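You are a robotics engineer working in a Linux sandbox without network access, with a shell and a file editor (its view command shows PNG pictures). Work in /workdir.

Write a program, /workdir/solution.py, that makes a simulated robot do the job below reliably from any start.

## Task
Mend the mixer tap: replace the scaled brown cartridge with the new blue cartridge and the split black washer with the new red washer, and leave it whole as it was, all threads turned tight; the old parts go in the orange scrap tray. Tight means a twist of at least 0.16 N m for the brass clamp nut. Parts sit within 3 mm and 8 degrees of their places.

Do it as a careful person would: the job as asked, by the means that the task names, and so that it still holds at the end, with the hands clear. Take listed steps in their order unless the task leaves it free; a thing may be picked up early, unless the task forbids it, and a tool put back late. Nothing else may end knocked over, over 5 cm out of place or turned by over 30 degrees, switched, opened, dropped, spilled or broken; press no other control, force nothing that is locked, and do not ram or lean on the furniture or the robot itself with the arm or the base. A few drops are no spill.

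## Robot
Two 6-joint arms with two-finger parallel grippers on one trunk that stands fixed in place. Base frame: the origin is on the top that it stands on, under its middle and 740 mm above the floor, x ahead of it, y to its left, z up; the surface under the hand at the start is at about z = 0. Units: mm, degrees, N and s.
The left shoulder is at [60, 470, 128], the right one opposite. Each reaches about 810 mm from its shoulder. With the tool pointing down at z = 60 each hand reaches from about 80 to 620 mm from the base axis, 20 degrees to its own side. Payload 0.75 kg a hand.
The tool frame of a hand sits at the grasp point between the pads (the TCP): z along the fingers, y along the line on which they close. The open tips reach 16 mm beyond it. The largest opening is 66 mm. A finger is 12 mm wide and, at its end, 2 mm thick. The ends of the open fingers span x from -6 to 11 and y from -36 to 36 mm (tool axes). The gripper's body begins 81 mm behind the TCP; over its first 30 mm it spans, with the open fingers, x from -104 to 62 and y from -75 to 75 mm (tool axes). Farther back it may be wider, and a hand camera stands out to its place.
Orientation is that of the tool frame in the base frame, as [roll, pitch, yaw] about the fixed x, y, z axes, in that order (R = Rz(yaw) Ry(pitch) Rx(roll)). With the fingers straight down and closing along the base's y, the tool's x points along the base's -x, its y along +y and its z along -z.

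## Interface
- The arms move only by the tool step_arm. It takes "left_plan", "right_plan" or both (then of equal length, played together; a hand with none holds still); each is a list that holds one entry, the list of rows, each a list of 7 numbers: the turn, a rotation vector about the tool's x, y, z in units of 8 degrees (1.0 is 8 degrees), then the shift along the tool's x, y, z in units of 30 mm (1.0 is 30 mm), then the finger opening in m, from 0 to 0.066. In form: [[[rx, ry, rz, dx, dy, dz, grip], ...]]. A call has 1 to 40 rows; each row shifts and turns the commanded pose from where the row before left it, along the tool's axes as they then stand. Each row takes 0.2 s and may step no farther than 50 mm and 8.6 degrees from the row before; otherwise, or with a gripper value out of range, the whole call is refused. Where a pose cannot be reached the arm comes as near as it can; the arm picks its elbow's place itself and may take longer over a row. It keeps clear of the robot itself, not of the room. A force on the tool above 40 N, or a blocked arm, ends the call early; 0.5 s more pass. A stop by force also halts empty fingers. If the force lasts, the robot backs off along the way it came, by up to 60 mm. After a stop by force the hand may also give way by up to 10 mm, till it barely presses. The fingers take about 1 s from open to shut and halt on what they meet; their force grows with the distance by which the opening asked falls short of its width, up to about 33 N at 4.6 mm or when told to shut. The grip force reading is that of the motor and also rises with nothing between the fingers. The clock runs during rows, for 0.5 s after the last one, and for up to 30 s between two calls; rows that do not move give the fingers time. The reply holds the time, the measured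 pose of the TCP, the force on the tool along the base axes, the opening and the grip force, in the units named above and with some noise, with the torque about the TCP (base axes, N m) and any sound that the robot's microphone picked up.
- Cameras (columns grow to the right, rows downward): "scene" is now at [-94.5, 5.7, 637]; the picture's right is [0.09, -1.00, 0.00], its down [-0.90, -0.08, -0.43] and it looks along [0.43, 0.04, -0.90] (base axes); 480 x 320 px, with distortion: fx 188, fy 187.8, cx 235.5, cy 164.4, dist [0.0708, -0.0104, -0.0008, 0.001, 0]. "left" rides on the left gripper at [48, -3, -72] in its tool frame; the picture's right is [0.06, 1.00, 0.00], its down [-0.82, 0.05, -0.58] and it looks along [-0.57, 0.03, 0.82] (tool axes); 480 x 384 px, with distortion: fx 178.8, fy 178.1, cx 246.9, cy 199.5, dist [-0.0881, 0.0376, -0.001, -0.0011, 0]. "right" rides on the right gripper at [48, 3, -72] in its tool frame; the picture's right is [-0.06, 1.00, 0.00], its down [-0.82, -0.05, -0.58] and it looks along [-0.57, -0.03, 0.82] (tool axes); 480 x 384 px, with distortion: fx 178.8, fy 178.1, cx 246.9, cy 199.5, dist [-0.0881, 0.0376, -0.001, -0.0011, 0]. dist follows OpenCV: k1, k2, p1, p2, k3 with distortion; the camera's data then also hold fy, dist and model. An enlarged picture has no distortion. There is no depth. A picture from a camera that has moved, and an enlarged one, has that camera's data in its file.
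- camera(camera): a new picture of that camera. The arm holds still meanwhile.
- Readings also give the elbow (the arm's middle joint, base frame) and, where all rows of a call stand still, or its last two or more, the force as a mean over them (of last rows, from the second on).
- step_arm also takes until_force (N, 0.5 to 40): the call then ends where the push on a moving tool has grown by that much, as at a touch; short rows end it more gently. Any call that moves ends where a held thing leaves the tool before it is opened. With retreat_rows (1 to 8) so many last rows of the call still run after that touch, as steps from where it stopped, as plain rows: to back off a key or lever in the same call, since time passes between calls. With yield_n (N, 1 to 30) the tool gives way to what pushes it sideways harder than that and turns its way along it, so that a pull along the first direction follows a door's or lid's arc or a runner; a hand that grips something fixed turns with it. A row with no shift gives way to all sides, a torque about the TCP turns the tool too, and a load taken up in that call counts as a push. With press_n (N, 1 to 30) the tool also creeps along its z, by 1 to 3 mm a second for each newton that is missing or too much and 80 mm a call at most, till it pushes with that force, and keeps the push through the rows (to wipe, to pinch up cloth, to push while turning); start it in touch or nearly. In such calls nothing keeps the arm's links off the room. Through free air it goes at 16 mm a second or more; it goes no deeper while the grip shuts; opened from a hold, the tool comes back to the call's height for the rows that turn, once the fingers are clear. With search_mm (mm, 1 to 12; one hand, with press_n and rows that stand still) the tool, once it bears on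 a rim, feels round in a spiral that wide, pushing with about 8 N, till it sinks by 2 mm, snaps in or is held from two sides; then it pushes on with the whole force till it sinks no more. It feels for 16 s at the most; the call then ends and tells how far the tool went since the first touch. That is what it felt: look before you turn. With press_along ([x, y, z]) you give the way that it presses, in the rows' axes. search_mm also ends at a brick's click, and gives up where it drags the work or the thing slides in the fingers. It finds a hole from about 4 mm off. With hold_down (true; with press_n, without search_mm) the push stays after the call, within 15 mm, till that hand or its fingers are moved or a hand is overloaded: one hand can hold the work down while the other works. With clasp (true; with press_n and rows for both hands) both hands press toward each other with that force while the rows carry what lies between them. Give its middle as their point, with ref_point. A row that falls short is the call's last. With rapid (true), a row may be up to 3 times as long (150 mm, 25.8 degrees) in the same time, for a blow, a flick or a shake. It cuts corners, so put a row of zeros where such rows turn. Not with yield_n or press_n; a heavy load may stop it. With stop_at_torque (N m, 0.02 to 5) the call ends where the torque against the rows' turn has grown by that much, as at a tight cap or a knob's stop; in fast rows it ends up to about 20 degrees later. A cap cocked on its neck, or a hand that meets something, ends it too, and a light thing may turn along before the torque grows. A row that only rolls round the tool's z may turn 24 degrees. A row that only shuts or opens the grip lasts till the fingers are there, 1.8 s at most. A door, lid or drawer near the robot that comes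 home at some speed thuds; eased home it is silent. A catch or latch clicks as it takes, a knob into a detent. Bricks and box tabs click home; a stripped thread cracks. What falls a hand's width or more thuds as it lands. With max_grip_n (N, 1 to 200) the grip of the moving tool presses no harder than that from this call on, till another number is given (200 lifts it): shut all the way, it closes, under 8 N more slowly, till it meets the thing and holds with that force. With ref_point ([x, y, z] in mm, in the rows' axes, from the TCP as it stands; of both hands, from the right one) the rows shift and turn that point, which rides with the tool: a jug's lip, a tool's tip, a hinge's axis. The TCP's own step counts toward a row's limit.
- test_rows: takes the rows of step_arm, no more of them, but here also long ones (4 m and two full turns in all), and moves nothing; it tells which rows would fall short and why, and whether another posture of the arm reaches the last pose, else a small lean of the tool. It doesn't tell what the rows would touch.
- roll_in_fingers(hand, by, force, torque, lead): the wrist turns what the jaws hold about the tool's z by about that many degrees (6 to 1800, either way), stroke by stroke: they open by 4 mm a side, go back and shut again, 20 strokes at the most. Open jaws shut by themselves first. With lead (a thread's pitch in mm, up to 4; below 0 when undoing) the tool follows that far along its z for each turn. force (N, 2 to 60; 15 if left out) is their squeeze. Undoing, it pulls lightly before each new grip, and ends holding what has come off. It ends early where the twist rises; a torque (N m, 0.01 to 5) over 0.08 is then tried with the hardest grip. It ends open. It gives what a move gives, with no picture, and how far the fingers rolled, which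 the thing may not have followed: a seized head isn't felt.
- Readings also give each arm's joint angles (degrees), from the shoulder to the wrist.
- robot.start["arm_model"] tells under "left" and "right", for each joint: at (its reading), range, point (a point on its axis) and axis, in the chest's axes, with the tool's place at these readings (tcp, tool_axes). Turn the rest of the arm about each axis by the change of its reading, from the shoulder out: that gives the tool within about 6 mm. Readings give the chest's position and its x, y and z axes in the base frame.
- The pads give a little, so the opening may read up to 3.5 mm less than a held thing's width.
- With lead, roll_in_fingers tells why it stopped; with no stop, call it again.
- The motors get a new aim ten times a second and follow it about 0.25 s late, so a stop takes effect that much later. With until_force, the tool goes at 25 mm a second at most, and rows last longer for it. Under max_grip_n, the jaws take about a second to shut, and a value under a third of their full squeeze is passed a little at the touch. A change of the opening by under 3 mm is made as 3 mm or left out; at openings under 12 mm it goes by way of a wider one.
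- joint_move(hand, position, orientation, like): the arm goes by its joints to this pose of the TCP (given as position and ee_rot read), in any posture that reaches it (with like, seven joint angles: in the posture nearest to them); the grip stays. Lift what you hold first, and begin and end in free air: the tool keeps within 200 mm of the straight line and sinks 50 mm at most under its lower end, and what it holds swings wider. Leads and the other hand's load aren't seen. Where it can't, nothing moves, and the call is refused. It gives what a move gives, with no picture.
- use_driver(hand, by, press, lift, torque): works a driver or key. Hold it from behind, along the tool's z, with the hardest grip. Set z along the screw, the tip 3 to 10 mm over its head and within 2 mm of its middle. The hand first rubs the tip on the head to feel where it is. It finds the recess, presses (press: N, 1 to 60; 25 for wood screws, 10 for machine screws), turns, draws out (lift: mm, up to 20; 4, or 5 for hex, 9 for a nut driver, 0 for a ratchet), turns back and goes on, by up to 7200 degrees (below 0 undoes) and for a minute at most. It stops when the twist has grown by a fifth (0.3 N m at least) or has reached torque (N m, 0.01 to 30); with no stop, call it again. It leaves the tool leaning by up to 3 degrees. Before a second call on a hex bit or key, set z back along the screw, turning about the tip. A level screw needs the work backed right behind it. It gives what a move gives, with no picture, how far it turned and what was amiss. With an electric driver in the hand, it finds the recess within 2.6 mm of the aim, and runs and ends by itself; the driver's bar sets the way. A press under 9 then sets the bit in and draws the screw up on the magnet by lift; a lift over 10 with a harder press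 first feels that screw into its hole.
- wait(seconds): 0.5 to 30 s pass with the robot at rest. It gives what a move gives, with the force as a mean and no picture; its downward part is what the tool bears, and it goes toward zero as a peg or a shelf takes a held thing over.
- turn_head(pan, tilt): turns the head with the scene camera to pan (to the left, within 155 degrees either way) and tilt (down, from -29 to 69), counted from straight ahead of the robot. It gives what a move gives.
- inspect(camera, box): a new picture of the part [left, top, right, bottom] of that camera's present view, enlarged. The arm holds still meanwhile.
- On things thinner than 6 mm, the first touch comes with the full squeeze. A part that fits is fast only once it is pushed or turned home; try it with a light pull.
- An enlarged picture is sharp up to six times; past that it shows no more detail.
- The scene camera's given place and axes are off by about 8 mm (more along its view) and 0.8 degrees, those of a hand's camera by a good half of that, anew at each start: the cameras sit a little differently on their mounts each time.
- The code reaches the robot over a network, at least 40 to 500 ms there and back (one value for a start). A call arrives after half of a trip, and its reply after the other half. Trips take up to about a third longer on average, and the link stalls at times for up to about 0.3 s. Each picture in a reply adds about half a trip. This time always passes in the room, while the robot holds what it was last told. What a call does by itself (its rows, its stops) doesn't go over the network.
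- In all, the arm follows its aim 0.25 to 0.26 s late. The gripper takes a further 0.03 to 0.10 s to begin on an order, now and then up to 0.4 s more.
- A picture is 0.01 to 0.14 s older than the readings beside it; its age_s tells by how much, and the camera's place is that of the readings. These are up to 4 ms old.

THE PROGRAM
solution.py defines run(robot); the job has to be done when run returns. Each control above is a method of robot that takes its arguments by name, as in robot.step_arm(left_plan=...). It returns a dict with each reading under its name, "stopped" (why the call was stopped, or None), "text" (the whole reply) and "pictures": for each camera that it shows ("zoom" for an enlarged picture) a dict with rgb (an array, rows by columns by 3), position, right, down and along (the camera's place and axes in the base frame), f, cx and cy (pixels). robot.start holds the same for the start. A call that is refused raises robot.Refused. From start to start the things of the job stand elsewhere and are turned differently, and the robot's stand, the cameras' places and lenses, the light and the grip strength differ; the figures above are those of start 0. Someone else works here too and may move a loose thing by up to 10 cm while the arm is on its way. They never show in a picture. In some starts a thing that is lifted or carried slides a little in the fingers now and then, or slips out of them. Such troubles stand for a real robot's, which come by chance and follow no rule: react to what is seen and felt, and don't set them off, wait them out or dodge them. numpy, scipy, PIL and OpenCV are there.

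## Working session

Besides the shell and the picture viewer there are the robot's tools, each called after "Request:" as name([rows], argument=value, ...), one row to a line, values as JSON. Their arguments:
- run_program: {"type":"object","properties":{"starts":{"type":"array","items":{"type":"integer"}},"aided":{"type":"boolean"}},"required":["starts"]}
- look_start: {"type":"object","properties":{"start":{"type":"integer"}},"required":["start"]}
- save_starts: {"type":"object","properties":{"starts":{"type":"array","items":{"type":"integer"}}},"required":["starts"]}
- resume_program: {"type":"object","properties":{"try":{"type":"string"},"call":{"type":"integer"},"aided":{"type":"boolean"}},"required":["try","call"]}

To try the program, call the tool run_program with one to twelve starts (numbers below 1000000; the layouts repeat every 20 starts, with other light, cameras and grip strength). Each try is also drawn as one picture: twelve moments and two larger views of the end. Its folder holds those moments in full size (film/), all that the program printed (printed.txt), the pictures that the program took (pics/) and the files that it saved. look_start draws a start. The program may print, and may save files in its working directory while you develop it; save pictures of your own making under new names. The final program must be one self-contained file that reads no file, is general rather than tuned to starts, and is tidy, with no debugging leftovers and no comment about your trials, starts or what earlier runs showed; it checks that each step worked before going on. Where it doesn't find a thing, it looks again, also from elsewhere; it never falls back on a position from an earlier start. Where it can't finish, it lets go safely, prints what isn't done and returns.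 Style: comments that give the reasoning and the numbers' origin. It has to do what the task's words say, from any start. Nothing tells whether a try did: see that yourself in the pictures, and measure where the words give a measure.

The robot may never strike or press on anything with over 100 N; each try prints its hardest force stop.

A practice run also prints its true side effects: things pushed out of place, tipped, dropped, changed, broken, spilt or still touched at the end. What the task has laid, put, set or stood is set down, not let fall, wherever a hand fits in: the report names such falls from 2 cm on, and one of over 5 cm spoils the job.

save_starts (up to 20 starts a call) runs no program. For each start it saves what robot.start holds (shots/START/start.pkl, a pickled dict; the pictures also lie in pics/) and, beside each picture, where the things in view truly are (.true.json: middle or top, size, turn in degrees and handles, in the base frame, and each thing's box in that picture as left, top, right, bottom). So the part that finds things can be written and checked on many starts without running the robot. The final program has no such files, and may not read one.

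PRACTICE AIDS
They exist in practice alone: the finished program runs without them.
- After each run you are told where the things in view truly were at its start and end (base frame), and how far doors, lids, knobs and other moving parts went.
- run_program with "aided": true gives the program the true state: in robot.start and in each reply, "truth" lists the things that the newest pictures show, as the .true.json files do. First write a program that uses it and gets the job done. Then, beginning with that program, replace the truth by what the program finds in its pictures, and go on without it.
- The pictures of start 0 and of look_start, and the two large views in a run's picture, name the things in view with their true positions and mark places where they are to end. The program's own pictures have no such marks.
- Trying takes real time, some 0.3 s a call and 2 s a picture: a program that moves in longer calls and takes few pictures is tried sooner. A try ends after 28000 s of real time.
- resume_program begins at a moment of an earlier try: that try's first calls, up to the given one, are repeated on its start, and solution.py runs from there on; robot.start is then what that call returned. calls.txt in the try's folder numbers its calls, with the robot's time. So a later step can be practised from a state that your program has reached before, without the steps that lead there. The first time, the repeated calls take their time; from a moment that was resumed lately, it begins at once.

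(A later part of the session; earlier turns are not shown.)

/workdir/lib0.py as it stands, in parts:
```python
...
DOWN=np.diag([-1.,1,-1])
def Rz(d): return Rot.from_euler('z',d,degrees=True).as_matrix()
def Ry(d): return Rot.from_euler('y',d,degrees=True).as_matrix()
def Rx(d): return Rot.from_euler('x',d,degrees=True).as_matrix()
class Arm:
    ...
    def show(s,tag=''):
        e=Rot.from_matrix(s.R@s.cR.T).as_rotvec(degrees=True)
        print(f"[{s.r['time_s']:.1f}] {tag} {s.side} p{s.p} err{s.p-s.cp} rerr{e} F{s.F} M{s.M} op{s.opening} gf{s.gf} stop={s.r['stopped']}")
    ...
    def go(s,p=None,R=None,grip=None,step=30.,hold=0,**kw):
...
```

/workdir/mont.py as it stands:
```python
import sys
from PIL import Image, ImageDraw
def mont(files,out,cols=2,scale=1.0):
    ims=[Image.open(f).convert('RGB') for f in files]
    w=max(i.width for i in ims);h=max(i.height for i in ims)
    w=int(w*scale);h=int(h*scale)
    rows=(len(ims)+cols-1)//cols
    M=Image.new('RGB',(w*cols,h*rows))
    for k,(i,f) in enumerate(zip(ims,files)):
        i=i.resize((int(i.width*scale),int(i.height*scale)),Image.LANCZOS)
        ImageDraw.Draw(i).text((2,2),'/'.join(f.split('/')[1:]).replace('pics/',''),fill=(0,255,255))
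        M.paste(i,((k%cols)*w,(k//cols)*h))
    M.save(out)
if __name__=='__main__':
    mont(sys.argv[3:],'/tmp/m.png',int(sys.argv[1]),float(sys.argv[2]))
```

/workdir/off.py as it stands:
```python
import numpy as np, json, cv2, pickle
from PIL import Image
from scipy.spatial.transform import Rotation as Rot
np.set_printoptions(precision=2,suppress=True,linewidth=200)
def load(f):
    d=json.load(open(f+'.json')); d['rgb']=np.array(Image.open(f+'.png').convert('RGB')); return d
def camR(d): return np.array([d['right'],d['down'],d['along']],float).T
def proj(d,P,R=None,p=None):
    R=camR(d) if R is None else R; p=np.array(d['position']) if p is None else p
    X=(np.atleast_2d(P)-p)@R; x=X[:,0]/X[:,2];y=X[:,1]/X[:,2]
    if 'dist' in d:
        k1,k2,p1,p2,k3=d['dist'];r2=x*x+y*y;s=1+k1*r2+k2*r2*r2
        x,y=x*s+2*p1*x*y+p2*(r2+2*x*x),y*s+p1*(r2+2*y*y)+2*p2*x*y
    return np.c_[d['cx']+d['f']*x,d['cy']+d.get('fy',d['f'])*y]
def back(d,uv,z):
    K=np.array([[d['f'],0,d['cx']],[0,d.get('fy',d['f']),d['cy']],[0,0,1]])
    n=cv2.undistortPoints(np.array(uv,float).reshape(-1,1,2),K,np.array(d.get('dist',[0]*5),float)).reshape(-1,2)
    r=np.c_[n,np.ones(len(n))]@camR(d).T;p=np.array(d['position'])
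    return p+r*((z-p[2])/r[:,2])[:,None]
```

```bash
cd /workdir; head -85 runs/005_start0/printed.txt | cut -c1-150 | sed 's/ op66.*//; s/ right//'
```

```text
[1.8]  left p[253.6 330.  298.9] err[ 3.6  0.  -1.1] rerr[-0.2 -0.   0. ] F[ 5.7 -4.   4.4] M[-0.11 -0.37  0.02]
[3.2]  p[228.3 -59.6 218.9] err[-1.7  0.4 -1.1] rerr[-0.5  0.1  0.1] F[3.5 9.4 4.7] M[-0.25  0.27  0.03]
[4.4]  p[228.7  -1.9 201.7] err[-1.3 -1.9  1.7] rerr[ 0.1 -0.2  0. ] F[ -5.8 -15.8  -6.2] M[ 0.34 -0.11  0.03]
[6.1] hold p[229.   -0.9 202. ] err[-1.  -0.9  2. ] rerr[ 0.1 -0.2  0. ] F[ -5.5 -15.1  -7.1] M[ 0.33 -0.14  0.01]
[7.7] hold p[229.   -0.8 202. ] err[-1.  -0.8  2. ] rerr[ 0.1 -0.2  0. ] F[ -4.9 -13.3  -5.4] M[ 0.33 -0.1   0.05]
[9.3] hold p[229.   -0.7 202. ] err[-1.  -0.7  2. ] rerr[ 0.1 -0.2  0. ] F[ -3.9 -12.8  -4.9] M[ 0.3  -0.08  0.04]
[14.9] wait p[229.   -0.5 201.9] err[-1.  -0.5  1.9] rerr[ 0.1 -0.2  0. ] F[-2.6 -8.7 -2.7] M[ 0.19 -0.07 -0.01]
[15.7] ax0 2 p[229.2   0.1 202. ] err[-2.8  0.1  2. ] rerr[ 0.1 -0.3  0. ] F[ -6.5 -17.3  -7.4] M[ 0.35 -0.09  0.04]
[16.6] ax0 2 p[231.6  -0.5 201.9] err[-2.4 -0.5  1.9] rerr[ 0.1 -0.3 -0.2] F[ -5.9 -16.8  -6.1] M[ 0.32 -0.09  0.  ]
[17.4] ax0 2 p[234.2  -1.  201.8] err[-1.8 -1.   1.8] rerr[ 0.1 -0.3 -0.2] F[ -6.5 -16.5  -5.8] M[ 0.35 -0.14 -0.05]
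[18.2] ax0 2 p[235.5  -0.3 201.6] err[-2.5 -0.3  1.6] rerr[ 0.1 -0.3 -0.1] F[ -5.7 -15.9  -7.3] M[ 0.35 -0.11  0.  ]
[19.0] ax0 2 p[237.7  -0.8 201.9] err[-2.3 -0.8  1.9] rerr[ 0.1 -0.3 -0.1] F[ -7.2 -17.   -7. ] M[ 0.34 -0.15 -0.05]
[19.8] ax0 2 p[239.3  -0.2 201.7] err[-2.7 -0.2  1.7] rerr[ 0.1 -0.2 -0.1] F[ -6.  -16.9  -6.3] M[ 0.38 -0.13 -0.05]
[20.6] ax0 -2 p[239.8  -0.4 201.7] err[-0.2 -0.4  1.7] rerr[ 0.1 -0.2 -0.2] F[ -4.7 -11.9  -4.6] M[ 0.24 -0.08 -0.01]
[21.4] ax0 -2 p[239.2  -0.1 201.6] err[ 1.2 -0.1  1.6] rerr[ 0.1 -0.2 -0.1] F[0.5 0.7 2.9] M[-0.03  0.04  0.03]
[22.3] ax0 -2 p[237.5   0.2 200.7] err[1.5 0.2 0.7] rerr[-0.1 -0.2 -0.1] F[2.4 4.9 4.3] M[-0.22  0.06  0.04]
[23.1] ax0 -2 p[235.7  -0.3 197.3] err[ 1.7 -0.3 -2.7] rerr[-0.5  0.  -0.1] F[ 3.5 10.   4.1] M[-0.28  0.11  0.04]
[23.9] ax0 -2 p[233.9   0.3 196.4] err[ 1.9  0.3 -3.6] rerr[-0.5  0.  -0.1] F[ 5.6 13.1  5.9] M[-0.38  0.17 -0.01]
[24.7] ax0 -2 p[231.3   0.8 195.1] err[ 1.3  0.8 -4.9] rerr[-0.7  0.  -0.1] F[ 4.8 14.5  6.2] M[-0.34  0.14  0.02]
[25.6] ax0 -2 p[229.7   0.4 192.6] err[ 1.7  0.4 -7.4] rerr[-0.9  0.1 -0.1] F[ 7.1 18.9  5.5] M[-0.39  0.17 -0.01]
[26.4] ax0 -2 p[227.    1.3 191.9] err[ 1.   1.3 -8.1] rerr[-1.   0.2 -0.1] F[ 5.5 16.   4.1] M[-0.3   0.13  0.01]
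[27.2] ax0 -2 p[225.1   1.6 191.9] err[ 1.1  1.6 -8.1] rerr[-1.1  0.2 -0.1] F[ 7.8 20.6  5. ] M[-0.3   0.12  0.02]
[28.0] ax0 -2 p[223.5   0.8 190.6] err[ 1.5  0.8 -9.4] rerr[-1.2  0.2 -0.1] F[ 8.  21.6  5.4] M[-0.33  0.12  0.04]
[28.8] ax0 2 p[223.4   0.8 190.8] err[-0.6  0.8 -9.2] rerr[-1.2  0.2 -0.1] F[ 1.9  3.8 -1.9] M[ 0.    0.03 -0.02]
[29.7] ax0 2 p[224.9   0.4 191.1] err[-1.1  0.4 -8.9] rerr[-1.2  0.2 -0.2] F[ 2.6 10.8  1.9] M[-0.27  0.06 -0.02]
[30.5] ax0 2 p[225.9   0.4 191.5] err[-2.1  0.4 -8.5] rerr[-1.1  0.2 -0.2] F[-0.9 -2.5 -5.7] M[ 0.03  0.   -0.04]
[31.3] ax0 2 p[228.4   0.7 194.4] err[-1.6  0.7 -5.6] rerr[-0.7  0.  -0.2] F[-1.4 -5.3 -5.9] M[ 0.34 -0.08 -0.03]
[32.1] ax1 2 p[228.8   2.3 200.4] err[-1.2  0.3  0.4] rerr[-0.1 -0.2 -0.2] F[ -5.6 -14.6  -6.9] M[ 0.36 -0.1  -0.03]
[33.0] ax1 2 p[229.3   3.1 201.9] err[-0.7 -0.9  1.9] rerr[ 0.1 -0.3 -0.2] F[ -6.1 -17.4  -7.3] M[ 0.36 -0.1   0.  ]
[33.8] ax1 2 p[230.    4.8 201.5] err[ 0.  -1.2  1.5] rerr[ 0.1 -0.2 -0.2] F[ -5.6 -17.7  -7.4] M[ 0.37 -0.1   0.02]
[34.6] ax1 2 p[230.5   6.9 201.6] err[ 0.5 -1.1  1.6] rerr[ 0.1 -0.3 -0.2] F[ -6.4 -18.6  -7.4] M[ 0.39 -0.09  0.01]
[35.4] ax1 2 p[231.2   8.7 201.1] err[ 1.2 -1.3  1.1] rerr[ 0.1 -0.3 -0.2] F[ -6.1 -18.6  -6.7] M[ 0.37 -0.09 -0.02]
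[36.3] ax1 2 p[230.8  10.4 201.2] err[ 0.8 -1.6  1.2] rerr[ 0.1 -0.2 -0.1] F[ -6.8 -18.5  -5.8] M[ 0.27 -0.11  0.02]
[37.1] ax1 -2 p[230.7  10.1 199.9] err[ 0.7  0.1 -0.1] rerr[-0.1 -0.2 -0.1] F[3.  6.7 5.6] M[-0.35  0.11  0.05]
[37.9] ax1 -2 p[230.5   9.2 196.5] err[ 0.5  1.2 -3.5] rerr[-0.5  0.  -0.1] F[ 4.3 12.8  4.8] M[-0.34  0.14  0.01]
[38.8] ax1 -2 p[230.2   7.7 191.1] err[ 0.2  1.7 -8.9] rerr[-1.   0.2 -0.1] F[ 7.7 20.7  5.7] M[-0.34  0.09  0.  ]
[39.6] ax1 -2 p[229.3   6.  189.2] err[ -0.7   2.  -10.8] rerr[-1.3  0.2 -0.1] F[ 7.7 22.9  5.8] M[-0.32  0.12 -0.03]
[40.4] ax1 -2 p[229.3   4.2 190.1] err[-0.7  2.2 -9.9] rerr[-1.3  0.2 -0.1] F[ 8.7 23.1  6. ] M[-0.31  0.14 -0.01]
[41.2] ax1 -2 p[229.    2.2 189.5] err[ -1.    2.2 -10.5] rerr[-1.2  0.2 -0.1] F[ 7.7 21.9  6.4] M[-0.35  0.15 -0.04]
[42.0] ax1 -2 p[229.1   0.8 190. ] err[ -0.9   2.8 -10. ] rerr[-1.2  0.2 -0.1] F[ 7.5 22.2  5.2] M[-0.33  0.15 -0.02]
[42.9] ax1 -2 p[229.4  -2.2 190.1] err[-0.6  1.8 -9.9] rerr[-1.2  0.2 -0.1] F[ 8.  21.2  5.6] M[-0.36  0.11 -0.04]
[43.7] ax1 -2 p[229.3  -3.7 190.3] err[-0.7  2.3 -9.7] rerr[-1.2  0.2 -0.1] F[ 8.3 21.6  5.2] M[-0.36  0.13 -0.03]
[44.5] ax1 -2 p[229.4  -6.1 190.2] err[-0.6  1.9 -9.8] rerr[-1.3  0.2 -0.1] F[ 7.9 20.3  6.2] M[-0.35  0.14 -0.08]
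[45.3] ax1 2 p[229.4  -6.2 190.3] err[-0.6 -0.2 -9.7] rerr[-1.2  0.2 -0.1] F[ 3.1  6.2 -1.5] M[-0.08  0.01  0.01]
[46.1] ax1 2 p[229.8  -4.7 193.9] err[-0.2 -0.7 -6.1] rerr[-0.7  0.  -0.1] F[-2.4 -6.2 -6. ] M[ 0.37 -0.12  0.02]
[47.0] ax1 2 p[230.2  -3.3 199.8] err[ 0.2 -1.3 -0.2] rerr[-0.1 -0.2 -0.1] F[ -3.5 -11.1  -4.8] M[ 0.28 -0.15  0.  ]
[47.8] ax1 2 p[230.7  -1.9 201.4] err[ 0.7 -1.9  1.4] rerr[ 0.1 -0.3 -0.1] F[ -6.5 -17.5  -6.3] M[ 0.33 -0.15  0.04]
[48.6] ax2 2 p[230.9  -1.1 203.4] err[ 0.9 -1.1  1.4] rerr[ 0.1 -0.3 -0.1] F[ -6.2 -16.5  -6.5] M[ 0.4  -0.12  0.02]
[49.4] ax2 2 p[231.   -1.2 205.1] err[ 1.  -1.2  1.1] rerr[ 0.1 -0.3 -0.1] F[ -6.2 -17.3  -7.3] M[ 0.35 -0.11  0.  ]
[50.4] ax2 2 p[230.9  -1.4 207.6] err[ 0.9 -1.4  1.6] rerr[ 0.1 -0.2 -0.1] F[ -5.2 -16.7  -7.2] M[ 0.37 -0.14  0.03]
[51.2] ax2 2 p[230.7  -1.2 208.2] err[ 0.7 -1.2  0.2] rerr[-0.  -0.2 -0.1] F[ -5.1 -15.3  -6.6] M[ 0.35 -0.12  0.02]
[52.2] ax2 2 p[230.8  -0.9 212.1] err[ 0.8 -0.9  2.1] rerr[ 0.1 -0.3 -0.1] F[ -5.7 -17.5  -7. ] M[ 0.34 -0.11  0.03]
[53.0] ax2 2 p[230.7  -1.2 212.4] err[ 0.7 -1.2  0.4] rerr[-0.  -0.2 -0.1] F[ -4.7 -15.1  -8.1] M[ 0.31 -0.14  0.04]
[53.9] ax2 -2 p[230.7  -1.1 212.2] err[ 0.7 -1.1  2.2] rerr[-0.  -0.2 -0.1] F[2.2 6.  5.7] M[-0.33  0.15  0.05]
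[54.7] ax2 -2 p[230.7  -0.7 210.6] err[ 0.7 -0.7  2.6] rerr[-0.  -0.2 -0.1] F[1.8 3.3 4.1] M[-0.35  0.14  0.02]
[55.5] ax2 -2 p[231.1  -0.6 207.6] err[ 1.1 -0.6  1.6] rerr[-0.  -0.2 -0.1] F[3.2 6.3 6.1] M[-0.36  0.19  0.  ]
[56.3] ax2 -2 p[231.   -0.4 205.7] err[ 1.  -0.4  1.7] rerr[-0.1 -0.2 -0.1] F[3.2 7.2 4.4] M[-0.34  0.12  0.04]
[57.1] ax2 -2 p[230.7  -0.2 204.5] err[ 0.7 -0.2  2.5] rerr[-0.1 -0.2 -0.1] F[2.6 6.6 6.1] M[-0.31  0.12  0.05]
[58.0] ax2 -2 p[231.   -0.2 201.3] err[ 1.  -0.2  1.3] rerr[-0.1 -0.2 -0.1] F[3.6 8.3 5.2] M[-0.35  0.12  0.05]
[58.8] ax2 -2 p[231.1  -0.3 196.9] err[ 1.1 -0.3 -1.1] rerr[-0.4 -0.1 -0.1] F[ 3.8 10.5  4.8] M[-0.36  0.11  0.04]
[59.6] ax2 -2 p[231.2   0.  195.3] err[ 1.2  0.  -0.7] rerr[-0.3 -0.1 -0.1] F[ 3.4 10.2  5.6] M[-0.33  0.15  0.03]
[60.6] ax2 -2 p[231.1  -0.3 191.6] err[ 1.1 -0.3 -2.4] rerr[-0.6  0.  -0.1] F[ 5.2 11.9  6. ] M[-0.32  0.08  0.01]
[61.4] ax2 -2 p[231.    0.  190.2] err[ 1.   0.  -1.8] rerr[-0.5 -0.1 -0.1] F[ 4.9 11.5  4.8] M[-0.32  0.15 -0.02]
[62.3] ax2 2 p[231.    0.  190.2] err[ 1.   0.  -3.8] rerr[-0.5  0.  -0.1] F[-2.5 -6.6 -4.7] M[ 0.33 -0.12  0.01]
[63.1] ax2 2 p[231.   -0.4 191.3] err[ 1.  -0.4 -4.7] rerr[-0.5  0.  -0.1] F[-2.9 -8.5 -6.2] M[ 0.35 -0.1   0.02]
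[63.9] ax2 2 p[230.7  -0.6 193.1] err[ 0.7 -0.6 -4.9] rerr[-0.6  0.  -0.1] F[-3.3 -8.5 -5.9] M[ 0.33 -0.14  0.03]
[64.7] ax2 2 p[230.7  -0.6 195.2] err[ 0.7 -0.6 -4.8] rerr[-0.5  0.  -0.1] F[-2.7 -8.3 -5.8] M[ 0.37 -0.18  0.03]
[65.5] rot0 0.5 p[230.2   0.3 196. ] err[ 0.2  0.3 -4. ] rerr[-0.7  0.1 -0.1] F[2.7 8.  2.3] M[-0.38  0.01 -0.02]
[66.4] rot0 0.5 p[230.7   1.3 193.3] err[ 0.7  1.3 -6.7] rerr[-1.   0.  -0.1] F[ 5.6 17.   5.1] M[-0.3   0.22  0.01]
[67.2] rot0 0.5 p[230.5   1.7 190.4] err[ 0.5  1.7 -9.6] rerr[-1.1 -0.1 -0.1] F[ 8.7 21.4  6.3] M[-0.37  0.06 -0.03]
[68.1] rot0 0.5 p[230.1   1.5 190.1] err[ 0.1  1.5 -9.9] rerr[-1.4  0.2 -0.1] F[ 8.4 22.6  4.3] M[-0.36  0.02  0.  ]
[68.9] rot0 -0.5 p[230.2   1.4 190.2] err[ 0.2  1.4 -9.8] rerr[-0.9  0.3 -0.1] F[ 4.4 11.6 -0.1] M[ 0.22 -0.01  0.02]
[69.7] rot0 -0.5 p[230.7   0.5 192.6] err[ 0.7  0.5 -7.4] rerr[-0.6  0.2 -0.1] F[-1.5 -4.4 -6. ] M[0.32 0.   0.04]
[70.5] rot0 -0.5 p[230.3  -0.8 196.1] err[ 0.3 -0.8 -3.9] rerr[-0.4 -0.1 -0.1] F[-2.4 -8.8 -6.4] M[0.38 0.01 0.01]
[71.4] rot0 -0.5 p[230.1  -0.9 201.3] err[ 0.1 -0.9  1.3] rerr[ 0.2 -0.2 -0.1] F[ -5.5 -15.3  -6.7] M[ 0.36 -0.09  0.01]
[72.2] rot0 -0.5 p[230.6  -1.4 202.3] err[ 0.6 -1.4  2.3] rerr[ 0.4 -0.2 -0.1] F[ -6.3 -16.7  -7.2] M[ 0.4  -0.03  0.05]
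[73.0] rot0 -0.5 p[231.   -1.5 202.3] err[ 1.  -1.5  2.3] rerr[ 0.2 -0.2 -0.1] F[ -6.3 -17.4  -7.1] M[0.37 0.   0.05]
[73.8] rot0 -0.5 p[230.4  -1.2 201.3] err[ 0.4 -1.2  1.3] rerr[ 0.4 -0.3 -0.1] F[ -6.2 -16.8  -7.9] M[ 0.41 -0.01  0.04]
[74.7] rot0 -0.5 p[230.8  -1.5 201.1] err[ 0.8 -1.5  1.1] rerr[ 0.1 -0.3 -0.1] F[ -5.2 -17.4  -7.7] M[0.4  0.   0.05]
[75.5] rot0 0.5 p[231.1  -0.1 200.1] err[ 1.1 -0.1  0.1] rerr[-0.1 -0.4 -0.1] F[1.6 8.2 5.3] M[-0.37  0.05 -0.03]
[76.3] rot0 0.5 p[231.1  -0.  196.6] err[ 1.1 -0.  -3.4] rerr[-0.7 -0.3 -0. ] F[ 5.3 15.1  5.6] M[-0.4   0.   -0.02]
[77.2] rot0 0.5 p[230.5   1.  193.7] err[ 0.5  1.  -6.3] rerr[-1.1  0.  -0. ] F[ 4.6 14.7  4. ] M[-0.38  0.01 -0.04]
[78.0] rot0 0.5 p[230.4   1.6 190.1] err[ 0.4  1.6 -9.9] rerr[-1.3 -0.1 -0. ] F[ 7.4 22.6  6.3] M[-0.42 -0.01 -0.03]
[78.8] rot1 0.5 p[229.9   0.8 191. ] err[-0.1  0.8 -9. ] rerr[-1.2   0.1   0.01] F[-0.9 -1.5 -6. ] M[ 0.33 -0.22 -0.02]
[79.6] rot1 0.5 p[230.2   1.  191.9] err[ 0.2  1.  -8.1] rerr[-1.1  -0.2  -0.08] F[-2.5 -3.5 -5.4] M[ 0.3  -0.25 -0.02]
```

```bash
cd /workdir; cat >> off.py <<'EOF'
IDX=[0,1,3,4,5,6]
class Kin:
    def __init__(s,start,side):
        m=start['arm_model'][side]; c=np.array(start['chest position'])
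        s.q0=np.radians(np.array(m['at'])[IDX]); s.pt=np.array(m['point'])[IDX]+c; s.ax=np.array(m['axis'])[IDX]
        s.ax/=np.linalg.norm(s.ax,axis=1)[:,None]
        s.p0=np.array(m['tcp'])+c; s.R0=Rot.from_matrix(np.array(m['tool_axes']).T).as_matrix()
    def fk(s,q):
        R=np.eye(3);t=np.zeros(3);A=[];P=[]
        for i in range(6):
            A.append(R@s.ax[i]);P.append(R@s.pt[i]+t)
            Ri=Rot.from_rotvec(s.ax[i]*(q[i]-s.q0[i])).as_matrix()
            t=t+R@(s.pt[i]-Ri@s.pt[i]);R=R@Ri
        p=R@s.p0+t;A=np.array(A);P=np.array(P)
        return p,R@s.R0,np.r_[np.cross(A,p-P).T,A.T]
    def ik(s,p,R,q):
        q=q.copy()
        for i in range(20):
            pp,RR,J=s.fk(q);e=np.r_[p-pp,Rot.from_matrix(R@RR.T).as_rotvec()]
            q+=np.linalg.solve(J,e)
            if np.abs(e).max()<1e-6:break
        return q
def pose(r,side): return np.array(r[side+'_position']),Rot.from_euler('xyz',r[side+'_ee_rot'],degrees=True).as_matrix()
EOF
cat > a1.py <<'EOF'
from off import *
import matplotlib; matplotlib.use('Agg'); import matplotlib.pyplot as plt
st=pickle.load(open('shots/0/start.pkl','rb'));K=Kin(st,'right')
log=pickle.load(open('runs/005_start0/log.pkl','rb'))
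D=[];T=[];E=[]
for cp,cR,r in log:
    p,R=pose(r,'right');q=np.radians(np.array(r['right_joint angles'])[IDX])
    pp,RR,J=K.fk(q);E.append(np.r_[pp-p,Rot.from_matrix(R@RR.T).as_rotvec(degrees=True)])
    q=K.ik(p,R,q);qc=K.ik(cp,cR,q)
    D.append(np.degrees(qc-q));T.append(J.T@np.r_[np.array(r['right_force'])/1000,r['right_moment']])
D=np.array(D);T=np.array(T);print(np.mean(E,0),np.std(E,0))
f,a=plt.subplots(2,3,figsize=(13,7))
for i in range(6):
    a.flat[i].plot(D[:,i],T[:,i],'.');print(i,np.polyfit(D[:,i],T[:,i],1),np.percentile(D[:,i],[5,95]),np.percentile(T[:,i],[5,95]))
plt.savefig('/tmp/m.png')
EOF
python3 a1.py
```

```text
Traceback (most recent call last):
  File "/workdir/a1.py", line 2, in <module>
    import matplotlib; matplotlib.use('Agg'); import matplotlib.pyplot as plt
    ^^^^^^^^^^^^^^^^^
ModuleNotFoundError: No module named 'matplotlib'
```

```bash
cd /workdir; pip list 2>/dev/null; cat >> off.py <<'EOF'
def plots(series,cols=3,w=400,h=260,out='/tmp/m.png',line=False):
    rows=(len(series)+cols-1)//cols;M=np.full((rows*h,cols*w,3),255,np.uint8)
    C=[(200,0,0),(0,140,0),(0,0,220),(0,150,200),(160,0,160),(100,100,100),(0,0,0),(120,160,0)]
    for k,(title,*ss) in enumerate(series):
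        X=np.concatenate([np.ravel(x) for x,y in ss]);Y=np.concatenate([np.ravel(y) for x,y in ss]);ox,oy=(k%cols)*w,(k//cols)*h
        x0,x1,y0,y1=np.nanmin(X),np.nanmax(X)+1e-9,np.nanmin(Y),np.nanmax(Y)+1e-9
        cv2.rectangle(M,(ox+45,oy+15),(ox+w-5,oy+h-20),(180,180,180))
        for j,(x,y) in enumerate(ss):
            u=ox+45+(np.ravel(x)-x0)/(x1-x0)*(w-50);v=oy+h-20-(np.ravel(y)-y0)/(y1-y0)*(h-35)
            if line: cv2.polylines(M,[np.c_[u,v].astype(np.int32)],False,C[j%8],1,cv2.LINE_AA)
            for a,b in zip(u,v):
                if np.isfinite(a+b): cv2.circle(M,(int(a),int(b)),1 if line else 2,C[j%8],-1)
        for t,p in((title,(ox+100,oy+12)),('%.3g'%y1,(ox,oy+22)),('%.3g'%y0,(ox,oy+h-20)),('%.3g'%x0,(ox+45,oy+h-5)),('%.3g'%x1,(ox+w-45,oy+h-5))):
            cv2.putText(M,t,p,0,.4,(0,0,0),1,cv2.LINE_AA)
    cv2.imwrite(out,M)
EOF
sed -i '/matplotlib/d; /plt/d; s/a.flat\[i\].plot(D\[:,i\],T\[:,i\],.\..);//' a1.py; echo "plots([(str(i),(D[:,i],T[:,i])) for i in range(6)])" >> a1.py; python3 a1.py
```

```text
[ 0.22 -0.01  0.   -0.01  0.02  0.01] [0.26 0.18 0.3  0.05 0.04 0.05]
0 [-0.44 -0.05] [-0.31  0.12] [-0.39  0.37]
1 [1.02 0.84] [-1.35  0.51] [-1.71  2.39]
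2 [-6.64 -0.3 ] [-0.66  0.55] [-5.12  4.59]
3 [-0.16  0.02] [0.02 0.51] [-0.17  0.15]
4 [ 6.39 -0.13] [-0.43  0.34] [-4.28  3.33]
5 [-0.06 -0.01] [-0.42  0.22] [-0.05  0.05]
```

View /tmp/m.png

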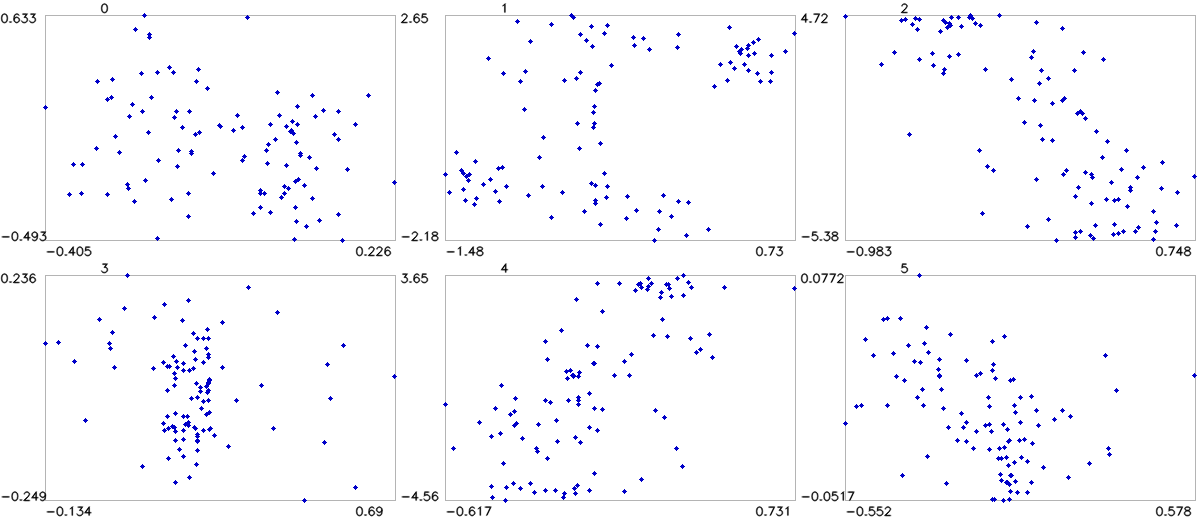

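```bash
cd /workdir; python3 mont.py 4 0.8 $(for s in 1 2 3 4 5 6 7 8 9 10 11 12 14 16 18 19; do echo shots/$s/pics/000_scene.png; done)
```

```text
(no output)
```

View /tmp/m.png

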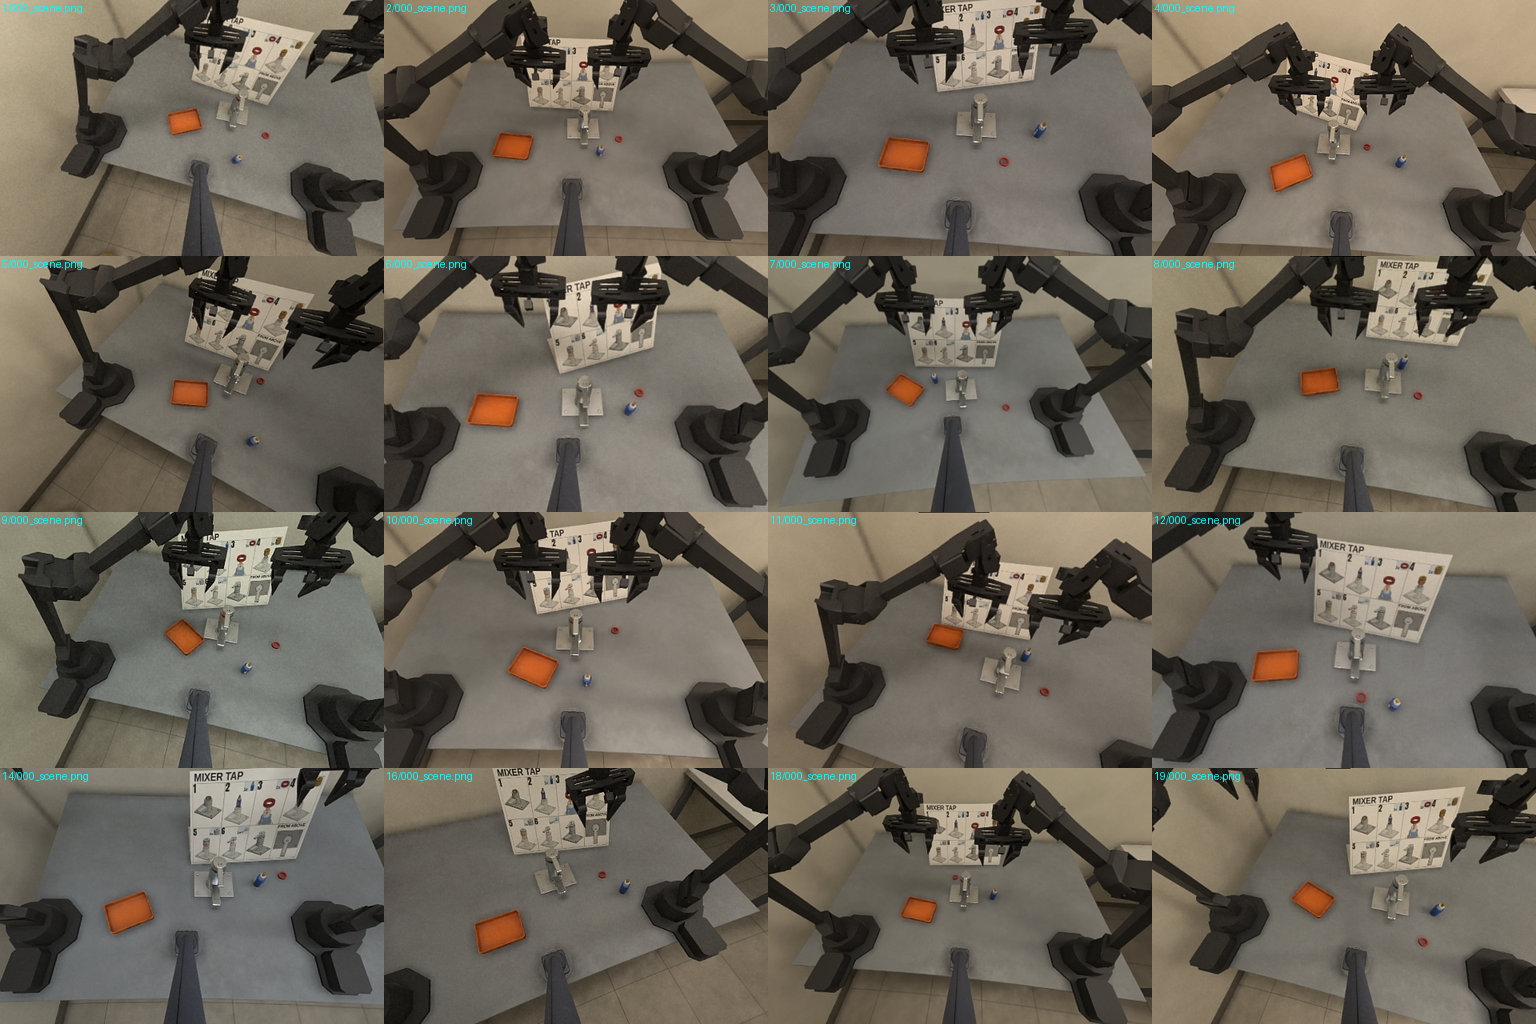

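```bash
cd /workdir; cat >> lib0.py <<'EOF'
IDX=[0,1,3,4,5,6]
class Kin:
    def __init__(s,start,side):
        m=start['arm_model'][side]; c=np.array(start['chest position'])
        s.q0=np.radians(np.array(m['at'])[IDX]); s.pt=np.array(m['point'])[IDX]+c; s.ax=np.array(m['axis'])[IDX]
        s.ax/=np.linalg.norm(s.ax,axis=1)[:,None]
        s.p0=np.array(m['tcp'])+c; s.R0=Rot.from_matrix(np.array(m['tool_axes']).T).as_matrix()
    def fk(s,q):
        R=np.eye(3);t=np.zeros(3);A=[];P=[]
        for i in range(6):
            A.append(R@s.ax[i]);P.append(R@s.pt[i]+t)
            Ri=Rot.from_rotvec(s.ax[i]*(q[i]-s.q0[i])).as_matrix()
            t=t+R@(s.pt[i]-Ri@s.pt[i]);R=R@Ri
        p=R@s.p0+t;A=np.array(A);P=np.array(P)
        return p,R@s.R0,np.r_[np.cross(A,p-P).T,A.T]
def camR(d): return np.array([d['right'],d['down'],d['along']],float).T
def proj(d,P,R=None,p=None):
    R=camR(d) if R is None else R; p=np.array(d['position']) if p is None else p
    X=(np.atleast_2d(P)-p)@R; x=X[:,0]/X[:,2];y=X[:,1]/X[:,2]
    if 'dist' in d:
        k1,k2,p1,p2,k3=d['dist'];r2=x*x+y*y;s=1+k1*r2+k2*r2*r2
        x,y=x*s+2*p1*x*y+p2*(r2+2*x*x),y*s+p1*(r2+2*y*y)+2*p2*x*y
    return np.c_[d['cx']+d['f']*x,d['cy']+d.get('fy',d['f'])*y]
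def zoom(A,pts,margin=12):
    d=A.robot.start['pictures'][A.side] if 'cam0' not in A.__dict__ else A.cam0
    if 'mR' not in A.__dict__:
        st=A.robot.start;p=np.array(st[A.side+'_position']);R=Rot.from_euler('xyz',st[A.side+'_ee_rot'],degrees=True).as_matrix()
        A.mR=R.T@camR(d);A.mp=R.T@(d['position']-p)
    uv=proj(d,pts,A.R@A.mR,A.p+A.R@A.mp)
    lo=np.clip(uv.min(0)-margin,0,[440,344]);hi=np.clip(uv.max(0)+margin,40,[480,384])
    return A.robot.inspect(camera=A.side,box=[int(lo[0]),int(lo[1]),int(hi[0]),int(hi[1])])['pictures']['zoom']
def reach(side,p,R):
    w=np.array(p)-200*R[:,2];return np.linalg.norm(w-[60,470 if side=='left' else -470,128])
EOF
cat > body.py <<'EOF'
def run(robot):
    R=Arm(robot,'right');L=Arm(robot,'left')
    tap=[np.array(t['centre']) for t in robot.start['truth'] if 'shroud' in t['name']][0]*[1,1,0]
    plate=tap+[[a,b,6] for a in(-55,55) for b in(-75,75)]
    data=[];rng=np.random.default_rng(1)
    L.go([200,330,260],DOWN);R.go([200,-330,260],DOWN)
    for A,sg in((R,-1),(L,1)):
        n=0;yaw0=0
        while n<24:
            yaw=np.clip(yaw0+rng.uniform(-70,70),-100,100) if n>=10 else 0
            Rt=Rx(rng.uniform(-8,8)*(n%2))@Ry(rng.uniform(-8,8)*(n%2))@Rz(yaw)@DOWN
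            p=tap+[rng.uniform(-130,0),sg*rng.uniform(-20,150),rng.uniform(130,240)]
            if np.hypot(*(p-tap-[-30,0,0])[:2])<120 and p[2]<195 or reach(A.side,p,Rt)>595 or p[0]<130: continue
            c=(tap-(p+Rt@[48,0,-72]))@Rt
            if not(-.9<c[0]/c[2]<0.0 and abs(c[1]/c[2])<.6): continue
            yaw0=yaw
            hi=A.cp.copy();hi[2]=max(hi[2],205)
            if hi[2]>A.cp[2]:A.go(hi)
            A.go([p[0],p[1],max(p[2],205)],Rt);A.go(p,hold=2);A.show()
            z=zoom(A,plate);n+=1
            data.append((A.side,{k:v for k,v in A.r.items() if k not in('pictures','text')},z,A.cp.copy(),A.cR.copy()))
        A.go([A.cp[0],A.cp[1],max(A.cp[2],205)]);A.go([200,330*sg,260],DOWN)
    pickle.dump((robot.start,tap,data),open('data.pkl','wb'))
EOF
cat lib0.py body.py > solution.py
```

```text
(no output)
```

Request:
run_program(starts=[0,2,13], aided=true)

```text
start 0: the program ran to its end; ended at 166 s after 165 calls; force stops 0; side effects: none; picture: runs/006_start0/film.png
truly, at the start (base frame, mm): new blue cartridge middle [202.0, -143.0, 41.0], turned 46.0 degrees; new red washer middle [108.0, -177.0, 4.0], turned 168.0 degrees; chrome shroud middle [230.0, 0.0, 108.0], turned -90.0 degrees; mixer handle middle [199.0, 0.0, 145.0], turned -90.0 degrees; scrap tray top [151.0, 247.0, 4.0], turned -124.0 degrees; leaflet middle [530.0, -131.0, 133.0], turned -79.0 degrees; orange scrap tray middle [151.0, 247.0, 13.0], turned -124.0 degrees
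truly, at the end (base frame, mm): new blue cartridge middle [202.0, -143.0, 41.0], turned 46.0 degrees; new red washer middle [108.0, -177.0, 4.0], turned 168.0 degrees; chrome shroud middle [230.0, 0.0, 108.0], turned -90.0 degrees; mixer handle middle [199.0, 0.0, 145.0], turned -90.0 degrees; scrap tray top [151.0, 247.0, 4.0], turned -124.0 degrees; orange scrap tray middle [151.0, 247.0, 13.0], turned -124.0 degrees; leaflet middle [530.0, -131.0, 133.0], turned -79.0 degrees
[-0.3 -0.5 -0. ] F[ 0.6 -0.2  4.5] M[0.29 0.22 0.02] op66.0 gf0.0 stop=None
[107.0]  left p[143.8  84.7 210.2] err[0.99 1.53 0.06] rerr[-0.02 -0.79 -0.33] F[-2.5 10.2 -4.9] M[-0.28 -0.22 -0.01] op66.0 gf0.0 stop=None
[109.8]  left p[224.  140.  235.1] err[ 1.19 -4.22 -4.06] rerr[ 0.3  0.1 -0. ] F[ 4.1 -8.8  1.1] M[-0.34 -0.06  0.01] op66.0 gf0.1 stop=None
[112.2]  left p[223.2 131.5 204.5] err[ 1.61 -1.83 -4.14] rerr[0.75 0.01 0.1 ] F[  6.2 -10.8   3.4] M[ 0.3   0.06 -0.03] op66.0 gf0.1 stop=None
[115.0]  left p[157.5 127.4 175.7] err[ 1.03 -0.65  3.49] rerr[-0.25 -0.53 -0.27] F[-0.6 -2.5  4.6] M[ 0.29  0.23 -0.01] op66.0 gf0.1 stop=None
[118.7]  left p[194.9  63.7 217.2] err[0.58 1.45 0.59] rerr[-0.25 -0.23  0.29] F[-4.1 12.3 -5.6] M[-0.33  0.03 -0.02] op66.0 gf0.1 stop=None
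[121.3]  left p[212.1 135.4 198. ] err[-0.5  -0.12 -1.5 ] rerr[ 0.85 -0.3   0.22] F[ 4.2 -9.9  3.6] M[0.36 0.01 0.01] op66.0 gf0.1 stop=None
[125.9]  left p[217.4  27.2 239.7] err[1.09 0.98 1.17] rerr[ 0.01 -0.45 -0.4 ] F[-5.4 17.3 -8.4] M[-0.25 -0.26  0.01] op66.0 gf0.0 stop=None
[128.6]  left p[209.8  36.4 197.7] err[ 3.01 -0.87 -8.13] rerr[1.15 0.16 0.12] F[  6.5 -16.9   4.1] M[0.26 0.19 0.01] op66.0 gf0.1 stop=None
[131.5]  left p[130.  -13.2 215.2] err[-0.76  0.84  0.48] rerr[ 0.26 -0.33  0.28] F[-2.1 15.3 -5.5] M[-0.31 -0.05  0.01] op66.0 gf0.1 stop=None
[135.2]  left p[145.4  -5.8 202.3] err[0.21 0.13 0.83] rerr[ 0.12 -0.63 -0.4 ] F[ 0.2 -7.5  4.4] M[ 0.34  0.04 -0.01] op66.0 gf0.1 stop=None
[139.2]  left p[156.3 117.3 159.9] err[-0.41  0.11  4.09] rerr[-0.45 -0.57 -0.43] F[-0.6 -0.4  4.7] M[0.27 0.16 0.04] op66.0 gf0.1 stop=None
[143.7]  left p[132.7  32.3 235.4] err[1.02 2.22 0.12] rerr[-0.04 -0.7   0.31] F[-2.  13.  -7.1] M[-0.32 -0.17  0.06] op66.0 gf0.0 stop=None
[146.5]  left p[157.3 129.  217.8] err[ 1.09 -1.78 -4.12] rerr[ 0.95 -0.31 -0.05] F[  3.  -12.    4.4] M[0.33 0.01 0.03] op66.0 gf0.1 stop=None
[150.1]  left p[156.9  27.5 206.8] err[0.91 0.11 5.09] rerr[-0.05 -0.31 -0.32] F[ 0.9 -1.3  4.5] M[ 0.32  0.15 -0.04] op66.0 gf0.0 stop=None
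[154.8]  left p[143.   32.2 210.3] err[-0.39 -1.99 -6.97] rerr[ 1.34 -0.51  0.27] F[  3.8 -15.4   4.9] M[ 0.36 -0.03  0.02] op66.0 gf0.1 stop=None
[158.4]  left p[159.5  93.5 220.1] err[-0.41 -3.52 -4.79] rerr[ 0.58 -0.02 -0.05] F[  3.9 -12.9   1.4] M[-0.33  0.05  0.02] op66.0 gf0.1 stop=None
[161.7]  left p[193.4 127.8 164.8] err[ 0.89 -0.45  4.9 ] rerr[-0.29 -0.43  0.11] F[-0.3 -0.7  5.1] M[ 0.36  0.06 -0.02] op66.0 gf0.0 stop=None

start 2: the program ran to its end; ended at 240 s after 174 calls; force stops 0; side effects: none; picture: runs/006_start2/film.png
truly, at the start (base frame, mm): new blue cartridge middle [154.0, -116.0, 41.0], turned -81.0 degrees; new red washer middle [224.0, -211.0, 4.0], turned 60.0 degrees; chrome shroud middle [280.0, -50.0, 108.0], turned -90.0 degrees; mixer handle middle [249.0, -50.0, 145.0], turned -90.0 degrees; scrap tray top [185.0, 256.0, 4.0], turned -96.0 degrees; leaflet middle [491.0, 2.0, 133.0], turned -94.0 degrees; orange scrap tray middle [185.0, 256.0, 13.0], turned -96.0 degrees
truly, at the end (base frame, mm): new blue cartridge middle [154.0, -116.0, 41.0], turned -81.0 degrees; new red washer middle [224.0, -211.0, 4.0], turned 60.0 degrees; chrome shroud middle [280.0, -50.0, 108.0], turned -90.0 degrees; mixer handle middle [249.0, -50.0, 145.0], turned -90.0 degrees; scrap tray top [185.0, 256.0, 4.0], turned -96.0 degrees; orange scrap tray middle [185.0, 256.0, 13.0], turned -96.0 degrees
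[-0.  -0.   0.2] F[-8.1 17.8 -9.1] M[-0.26  0.01 -0.04] op65.9 gf0.2 stop=None
[157.4]  left p[167.4  96.1 134.1] err[-0.52 -1.14  3.8 ] rerr[-0.41 -0.22 -0.11] F[-0.4 -0.8  4.5] M[0.27 0.19 0.04] op65.9 gf0.1 stop=None
[162.4]  left p[158.9  75.3 217.7] err[ 2.18  4.61 -1.7 ] rerr[-0.1 -0.5  0.1] F[-2.8 11.1 -5.2] M[-0.22 -0.16  0.01] op65.9 gf0.1 stop=None
[165.8]  left p[167.1  92.9 202.8] err[ 1.17 -1.29 -3.24] rerr[0.71 0.26 0.13] F[  3.1 -13.7   3.5] M[0.22 0.18 0.05] op65.9 gf0.0 stop=None
[169.7]  left p[201.4 -16.7 220.4] err[-1.38  2.33  0.87] rerr[ 0.1  -0.28 -0.43] F[-6.  19.3 -8.6] M[-0.24 -0.13  0.  ] op65.9 gf0.1 stop=None
[173.7]  left p[274.8  91.9 194.4] err[ 1.67 -1.6  -6.69] rerr[0.73 0.68 0.17] F[  7.2 -14.4   3.1] M[0.22 0.19 0.03] op65.9 gf0.0 stop=None
[179.5]  left p[199.2   9.  226.8] err[ 0.27  1.41 -1.29] rerr[ 0.19 -0.38 -0.28] F[-1.8  5.6 -2. ] M[ 0.29 -0.04  0.02] op65.9 gf0.1 stop=None
[183.5]  left p[239.1  22.6 226.9] err[-1.07  1.04 -0.75] rerr[-0.02 -0.02  0.26] F[-2.9  6.3 -3.6] M[0.   0.14 0.06] op65.9 gf0.1 stop=None
[188.2]  left p[162.6  70.7 184.3] err[ 0.91 -1.08 -2.66] rerr[ 0.56 -0.23  0.13] F[  2.7 -11.6   4. ] M[ 0.25 -0.04  0.03] op65.9 gf0.1 stop=None
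[194.0]  left p[244.9  72.2 228.2] err[-0.27  1.03 -0.22] rerr[ 0.    0.03 -0.12] F[-4.4  8.9 -3.6] M[-0.06 -0.01  0.02] op65.9 gf0.1 stop=None
[199.1]  left p[223.1  84.  219.8] err[-0.02  0.01 -4.97] rerr[0.58 0.28 0.17] F[  7.  -14.    5.1] M[0.19 0.16 0.04] op65.9 gf0.2 stop=None
[204.0]  left p[229.   72.  158.2] err[-0.21 -0.19  4.12] rerr[-0.41  0.05 -0.05] F[ 0.7 -3.7  4.9] M[0.23 0.22 0.07] op65.9 gf0.0 stop=None
[209.2]  left p[226.1  68.7 159.4] err[0.65 0.3  5.48] rerr[-0.37 -0.48 -0.23] F[ 0.9 -1.8  4.9] M[ 0.24  0.15 -0.01] op65.9 gf0.1 stop=None
[214.2]  left p[253.4  97.9 180.3] err[ 0.57 -1.86 -2.03] rerr[ 0.37  0.3  -0.01] F[ 5.  -9.3  3.5] M[ 0.31  0.04 -0.04] op65.9 gf0.1 stop=None
[219.2]  left p[164.9  21.2 218. ] err[-0.31  2.04  0.1 ] rerr[ 0.12 -0.07  0.13] F[-3.2 14.5 -5.5] M[-0.26  0.05 -0.03] op65.9 gf0.0 stop=None
[223.5]  left p[155.8  78.4 170.1] err[-0.04  0.76  3.39] rerr[-0.6  -0.12 -0.17] F[-0.2 -1.7  5.9] M[0.25 0.17 0.02] op65.9 gf0.1 stop=None
[228.7]  left p[261.9  77.6 183.9] err[-1.36 -0.03  3.21] rerr[-0.35 -0.2   0.08] F[ 1.9 -2.7  4.6] M[0.3  0.01 0.02] op65.9 gf0.1 stop=None
[233.9]  left p[173.9  71.8 209.9] err[-0.18  1.26 -8.2 ] rerr[ 1.12 -0.13  0.31] F[ 1.1 -4.2 -3.7] M[-0.22 -0.09  0.07] op65.9 gf0.1 stop=None

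start 13: the program ran to its end; ended at 190 s after 174 calls; force stops 0; side effects: none; picture: runs/006_start13/film.png
truly, at the start (base frame, mm): new blue cartridge middle [150.0, -126.0, 41.0], turned -114.0 degrees; new red washer middle [180.0, -229.0, 4.0], turned 1.0 degrees; chrome shroud middle [280.0, -50.0, 108.0], turned -90.0 degrees; mixer handle middle [249.0, -50.0, 145.0], turned -90.0 degrees; scrap tray top [327.0, 245.0, 4.0], turned -94.0 degrees; leaflet middle [554.0, -162.0, 133.0], turned -104.0 degrees; orange scrap tray middle [327.0, 245.0, 13.0], turned -94.0 degrees
truly, at the end (base frame, mm): new blue cartridge middle [150.0, -126.0, 41.0], turned -114.0 degrees; new red washer middle [180.0, -229.0, 4.0], turned 1.0 degrees; chrome shroud middle [280.0, -50.0, 108.0], turned -90.0 degrees; mixer handle middle [249.0, -50.0, 145.0], turned -90.0 degrees; scrap tray top [327.0, 245.0, 4.0], turned -94.0 degrees; orange scrap tray middle [327.0, 245.0, 13.0], turned -94.0 degrees; leaflet middle [554.0, -162.0, 133.0], turned -104.0 degrees
[-0.2  0.  -0.1] F[-7.8 16.6 -8.8] M[-0.37 -0.08 -0.01] op66.0 gf0.1 stop=None
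[125.0]  left p[167.5  97.7 133.9] err[-0.42  0.46  3.6 ] rerr[-0.51 -0.42  0.08] F[-0.2 -0.8  4.6] M[0.32 0.23 0.05] op66.0 gf0.1 stop=None
[129.0]  left p[156.4  73.2 219.2] err[-0.32  2.51 -0.2 ] rerr[-0.2 -0.3 -0. ] F[-2.2 10.7 -5. ] M[-0.32 -0.11 -0.01] op66.0 gf0.1 stop=None
[131.4]  left p[165.5  94.6 200.2] err[-0.43  0.41 -5.84] rerr[ 0.91 -0.04  0.13] F[  3.5 -13.5   2.7] M[0.29 0.19 0.02] op66.0 gf0.1 stop=None
[134.4]  left p[201.9 -18.  221.4] err[-0.88  1.03  1.87] rerr[-0.09 -0.35 -0.23] F[-5.7 18.4 -7.1] M[-0.37 -0.06  0.02] op66.0 gf0.1 stop=None
[137.6]  left p[273.9  93.  195.3] err[ 0.77 -0.5  -5.79] rerr[0.52 0.31 0.26] F[  7.7 -12.6   3.7] M[ 0.35  0.1  -0.01] op66.0 gf0.0 stop=None
[142.3]  left p[199.5   9.1 228.8] err[0.57 1.51 0.71] rerr[-0.16 -0.47 -0.38] F[-4.4 15.2 -7.1] M[-0.32 -0.19 -0.01] op66.0 gf0.1 stop=None
[145.5]  left p[239.1  21.3 229.1] err[-1.07 -0.26  1.45] rerr[-0.23 -0.1   0.04] F[-6.7 15.4 -7.5] M[-0.39 -0.04 -0.05] op66.0 gf0.0 stop=None
[149.5]  left p[162.5  71.9 183.3] err[ 0.81  0.12 -3.66] rerr[ 0.56 -0.23  0.03] F[ 2.8 -9.9  3.3] M[ 0.37 -0.01 -0.02] op66.0 gf0.0 stop=None
[154.1]  left p[244.2  72.8 229.4] err[-0.97  1.63  0.98] rerr[-0.06 -0.46 -0.1 ] F[-7.1 11.7 -6.3] M[-0.24 -0.22  0.05] op66.0 gf0.1 stop=None
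[158.0]  left p[223.9  83.7 218.1] err[ 0.78 -0.29 -6.67] rerr[0.84 0.53 0.17] F[  5.7 -13.3   5.2] M[0.28 0.24 0.01] op66.0 gf0.1 stop=None
[161.8]  left p[228.9  71.  158.3] err[-0.31 -1.19  4.22] rerr[-0.44 -0.31 -0.01] F[ 0.8 -0.6  4.6] M[0.28 0.18 0.  ] op66.0 gf0.2 stop=None
[165.8]  left p[225.6  68.4 158.6] err[ 0.15 -0.    4.68] rerr[-0.51 -0.34 -0.03] F[ 0.5 -1.1  4.7] M[0.36 0.14 0.  ] op66.0 gf0.0 stop=None
[169.7]  left p[253.9  99.2 181.4] err[ 1.07 -0.56 -0.93] rerr[0.36 0.16 0.09] F[ 4.3 -9.4  1.6] M[ 0.31  0.18 -0.02] op66.0 gf0.0 stop=None
[173.5]  left p[162.8  19.5 217.6] err[-2.41  0.34 -0.3 ] rerr[-0.14 -0.24  0.03] F[-3.5 13.7 -5.7] M[-0.37  0.03 -0.02] op66.0 gf0.1 stop=None
[177.0]  left p[156.4  78.6 166.7] err[ 0.56  0.96 -0.01] rerr[-0.11 -0.33  0.03] F[ 0.7 -2.3  3.7] M[0.37 0.18 0.03] op66.0 gf0.0 stop=None
[181.1]  left p[264.5  80.3 185.7] err[1.24 2.67 5.01] rerr[-0.3  -0.28  0.28] F[ 1.  -1.2  4.6] M[ 0.38  0.1  -0.02] op66.0 gf0.0 stop=None
[185.3]  left p[174.1  70.4 211.3] err[ 0.02 -0.14 -6.8 ] rerr[ 0.71 -0.16  0.2 ] F[ 3.1 -7.7 -2.3] M[-0.35 -0.16  0.03] op66.0 gf0.1 stop=None
```

```bash
cd /workdir; python3 mont.py 6 0.5 $(ls runs/006_start2/pics/*zoom.png | sed -n '1,6p;13,24p') $(ls runs/006_start13/pics/*zoom.png | sed -n '37,48p')
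```

```text
(no output)
```

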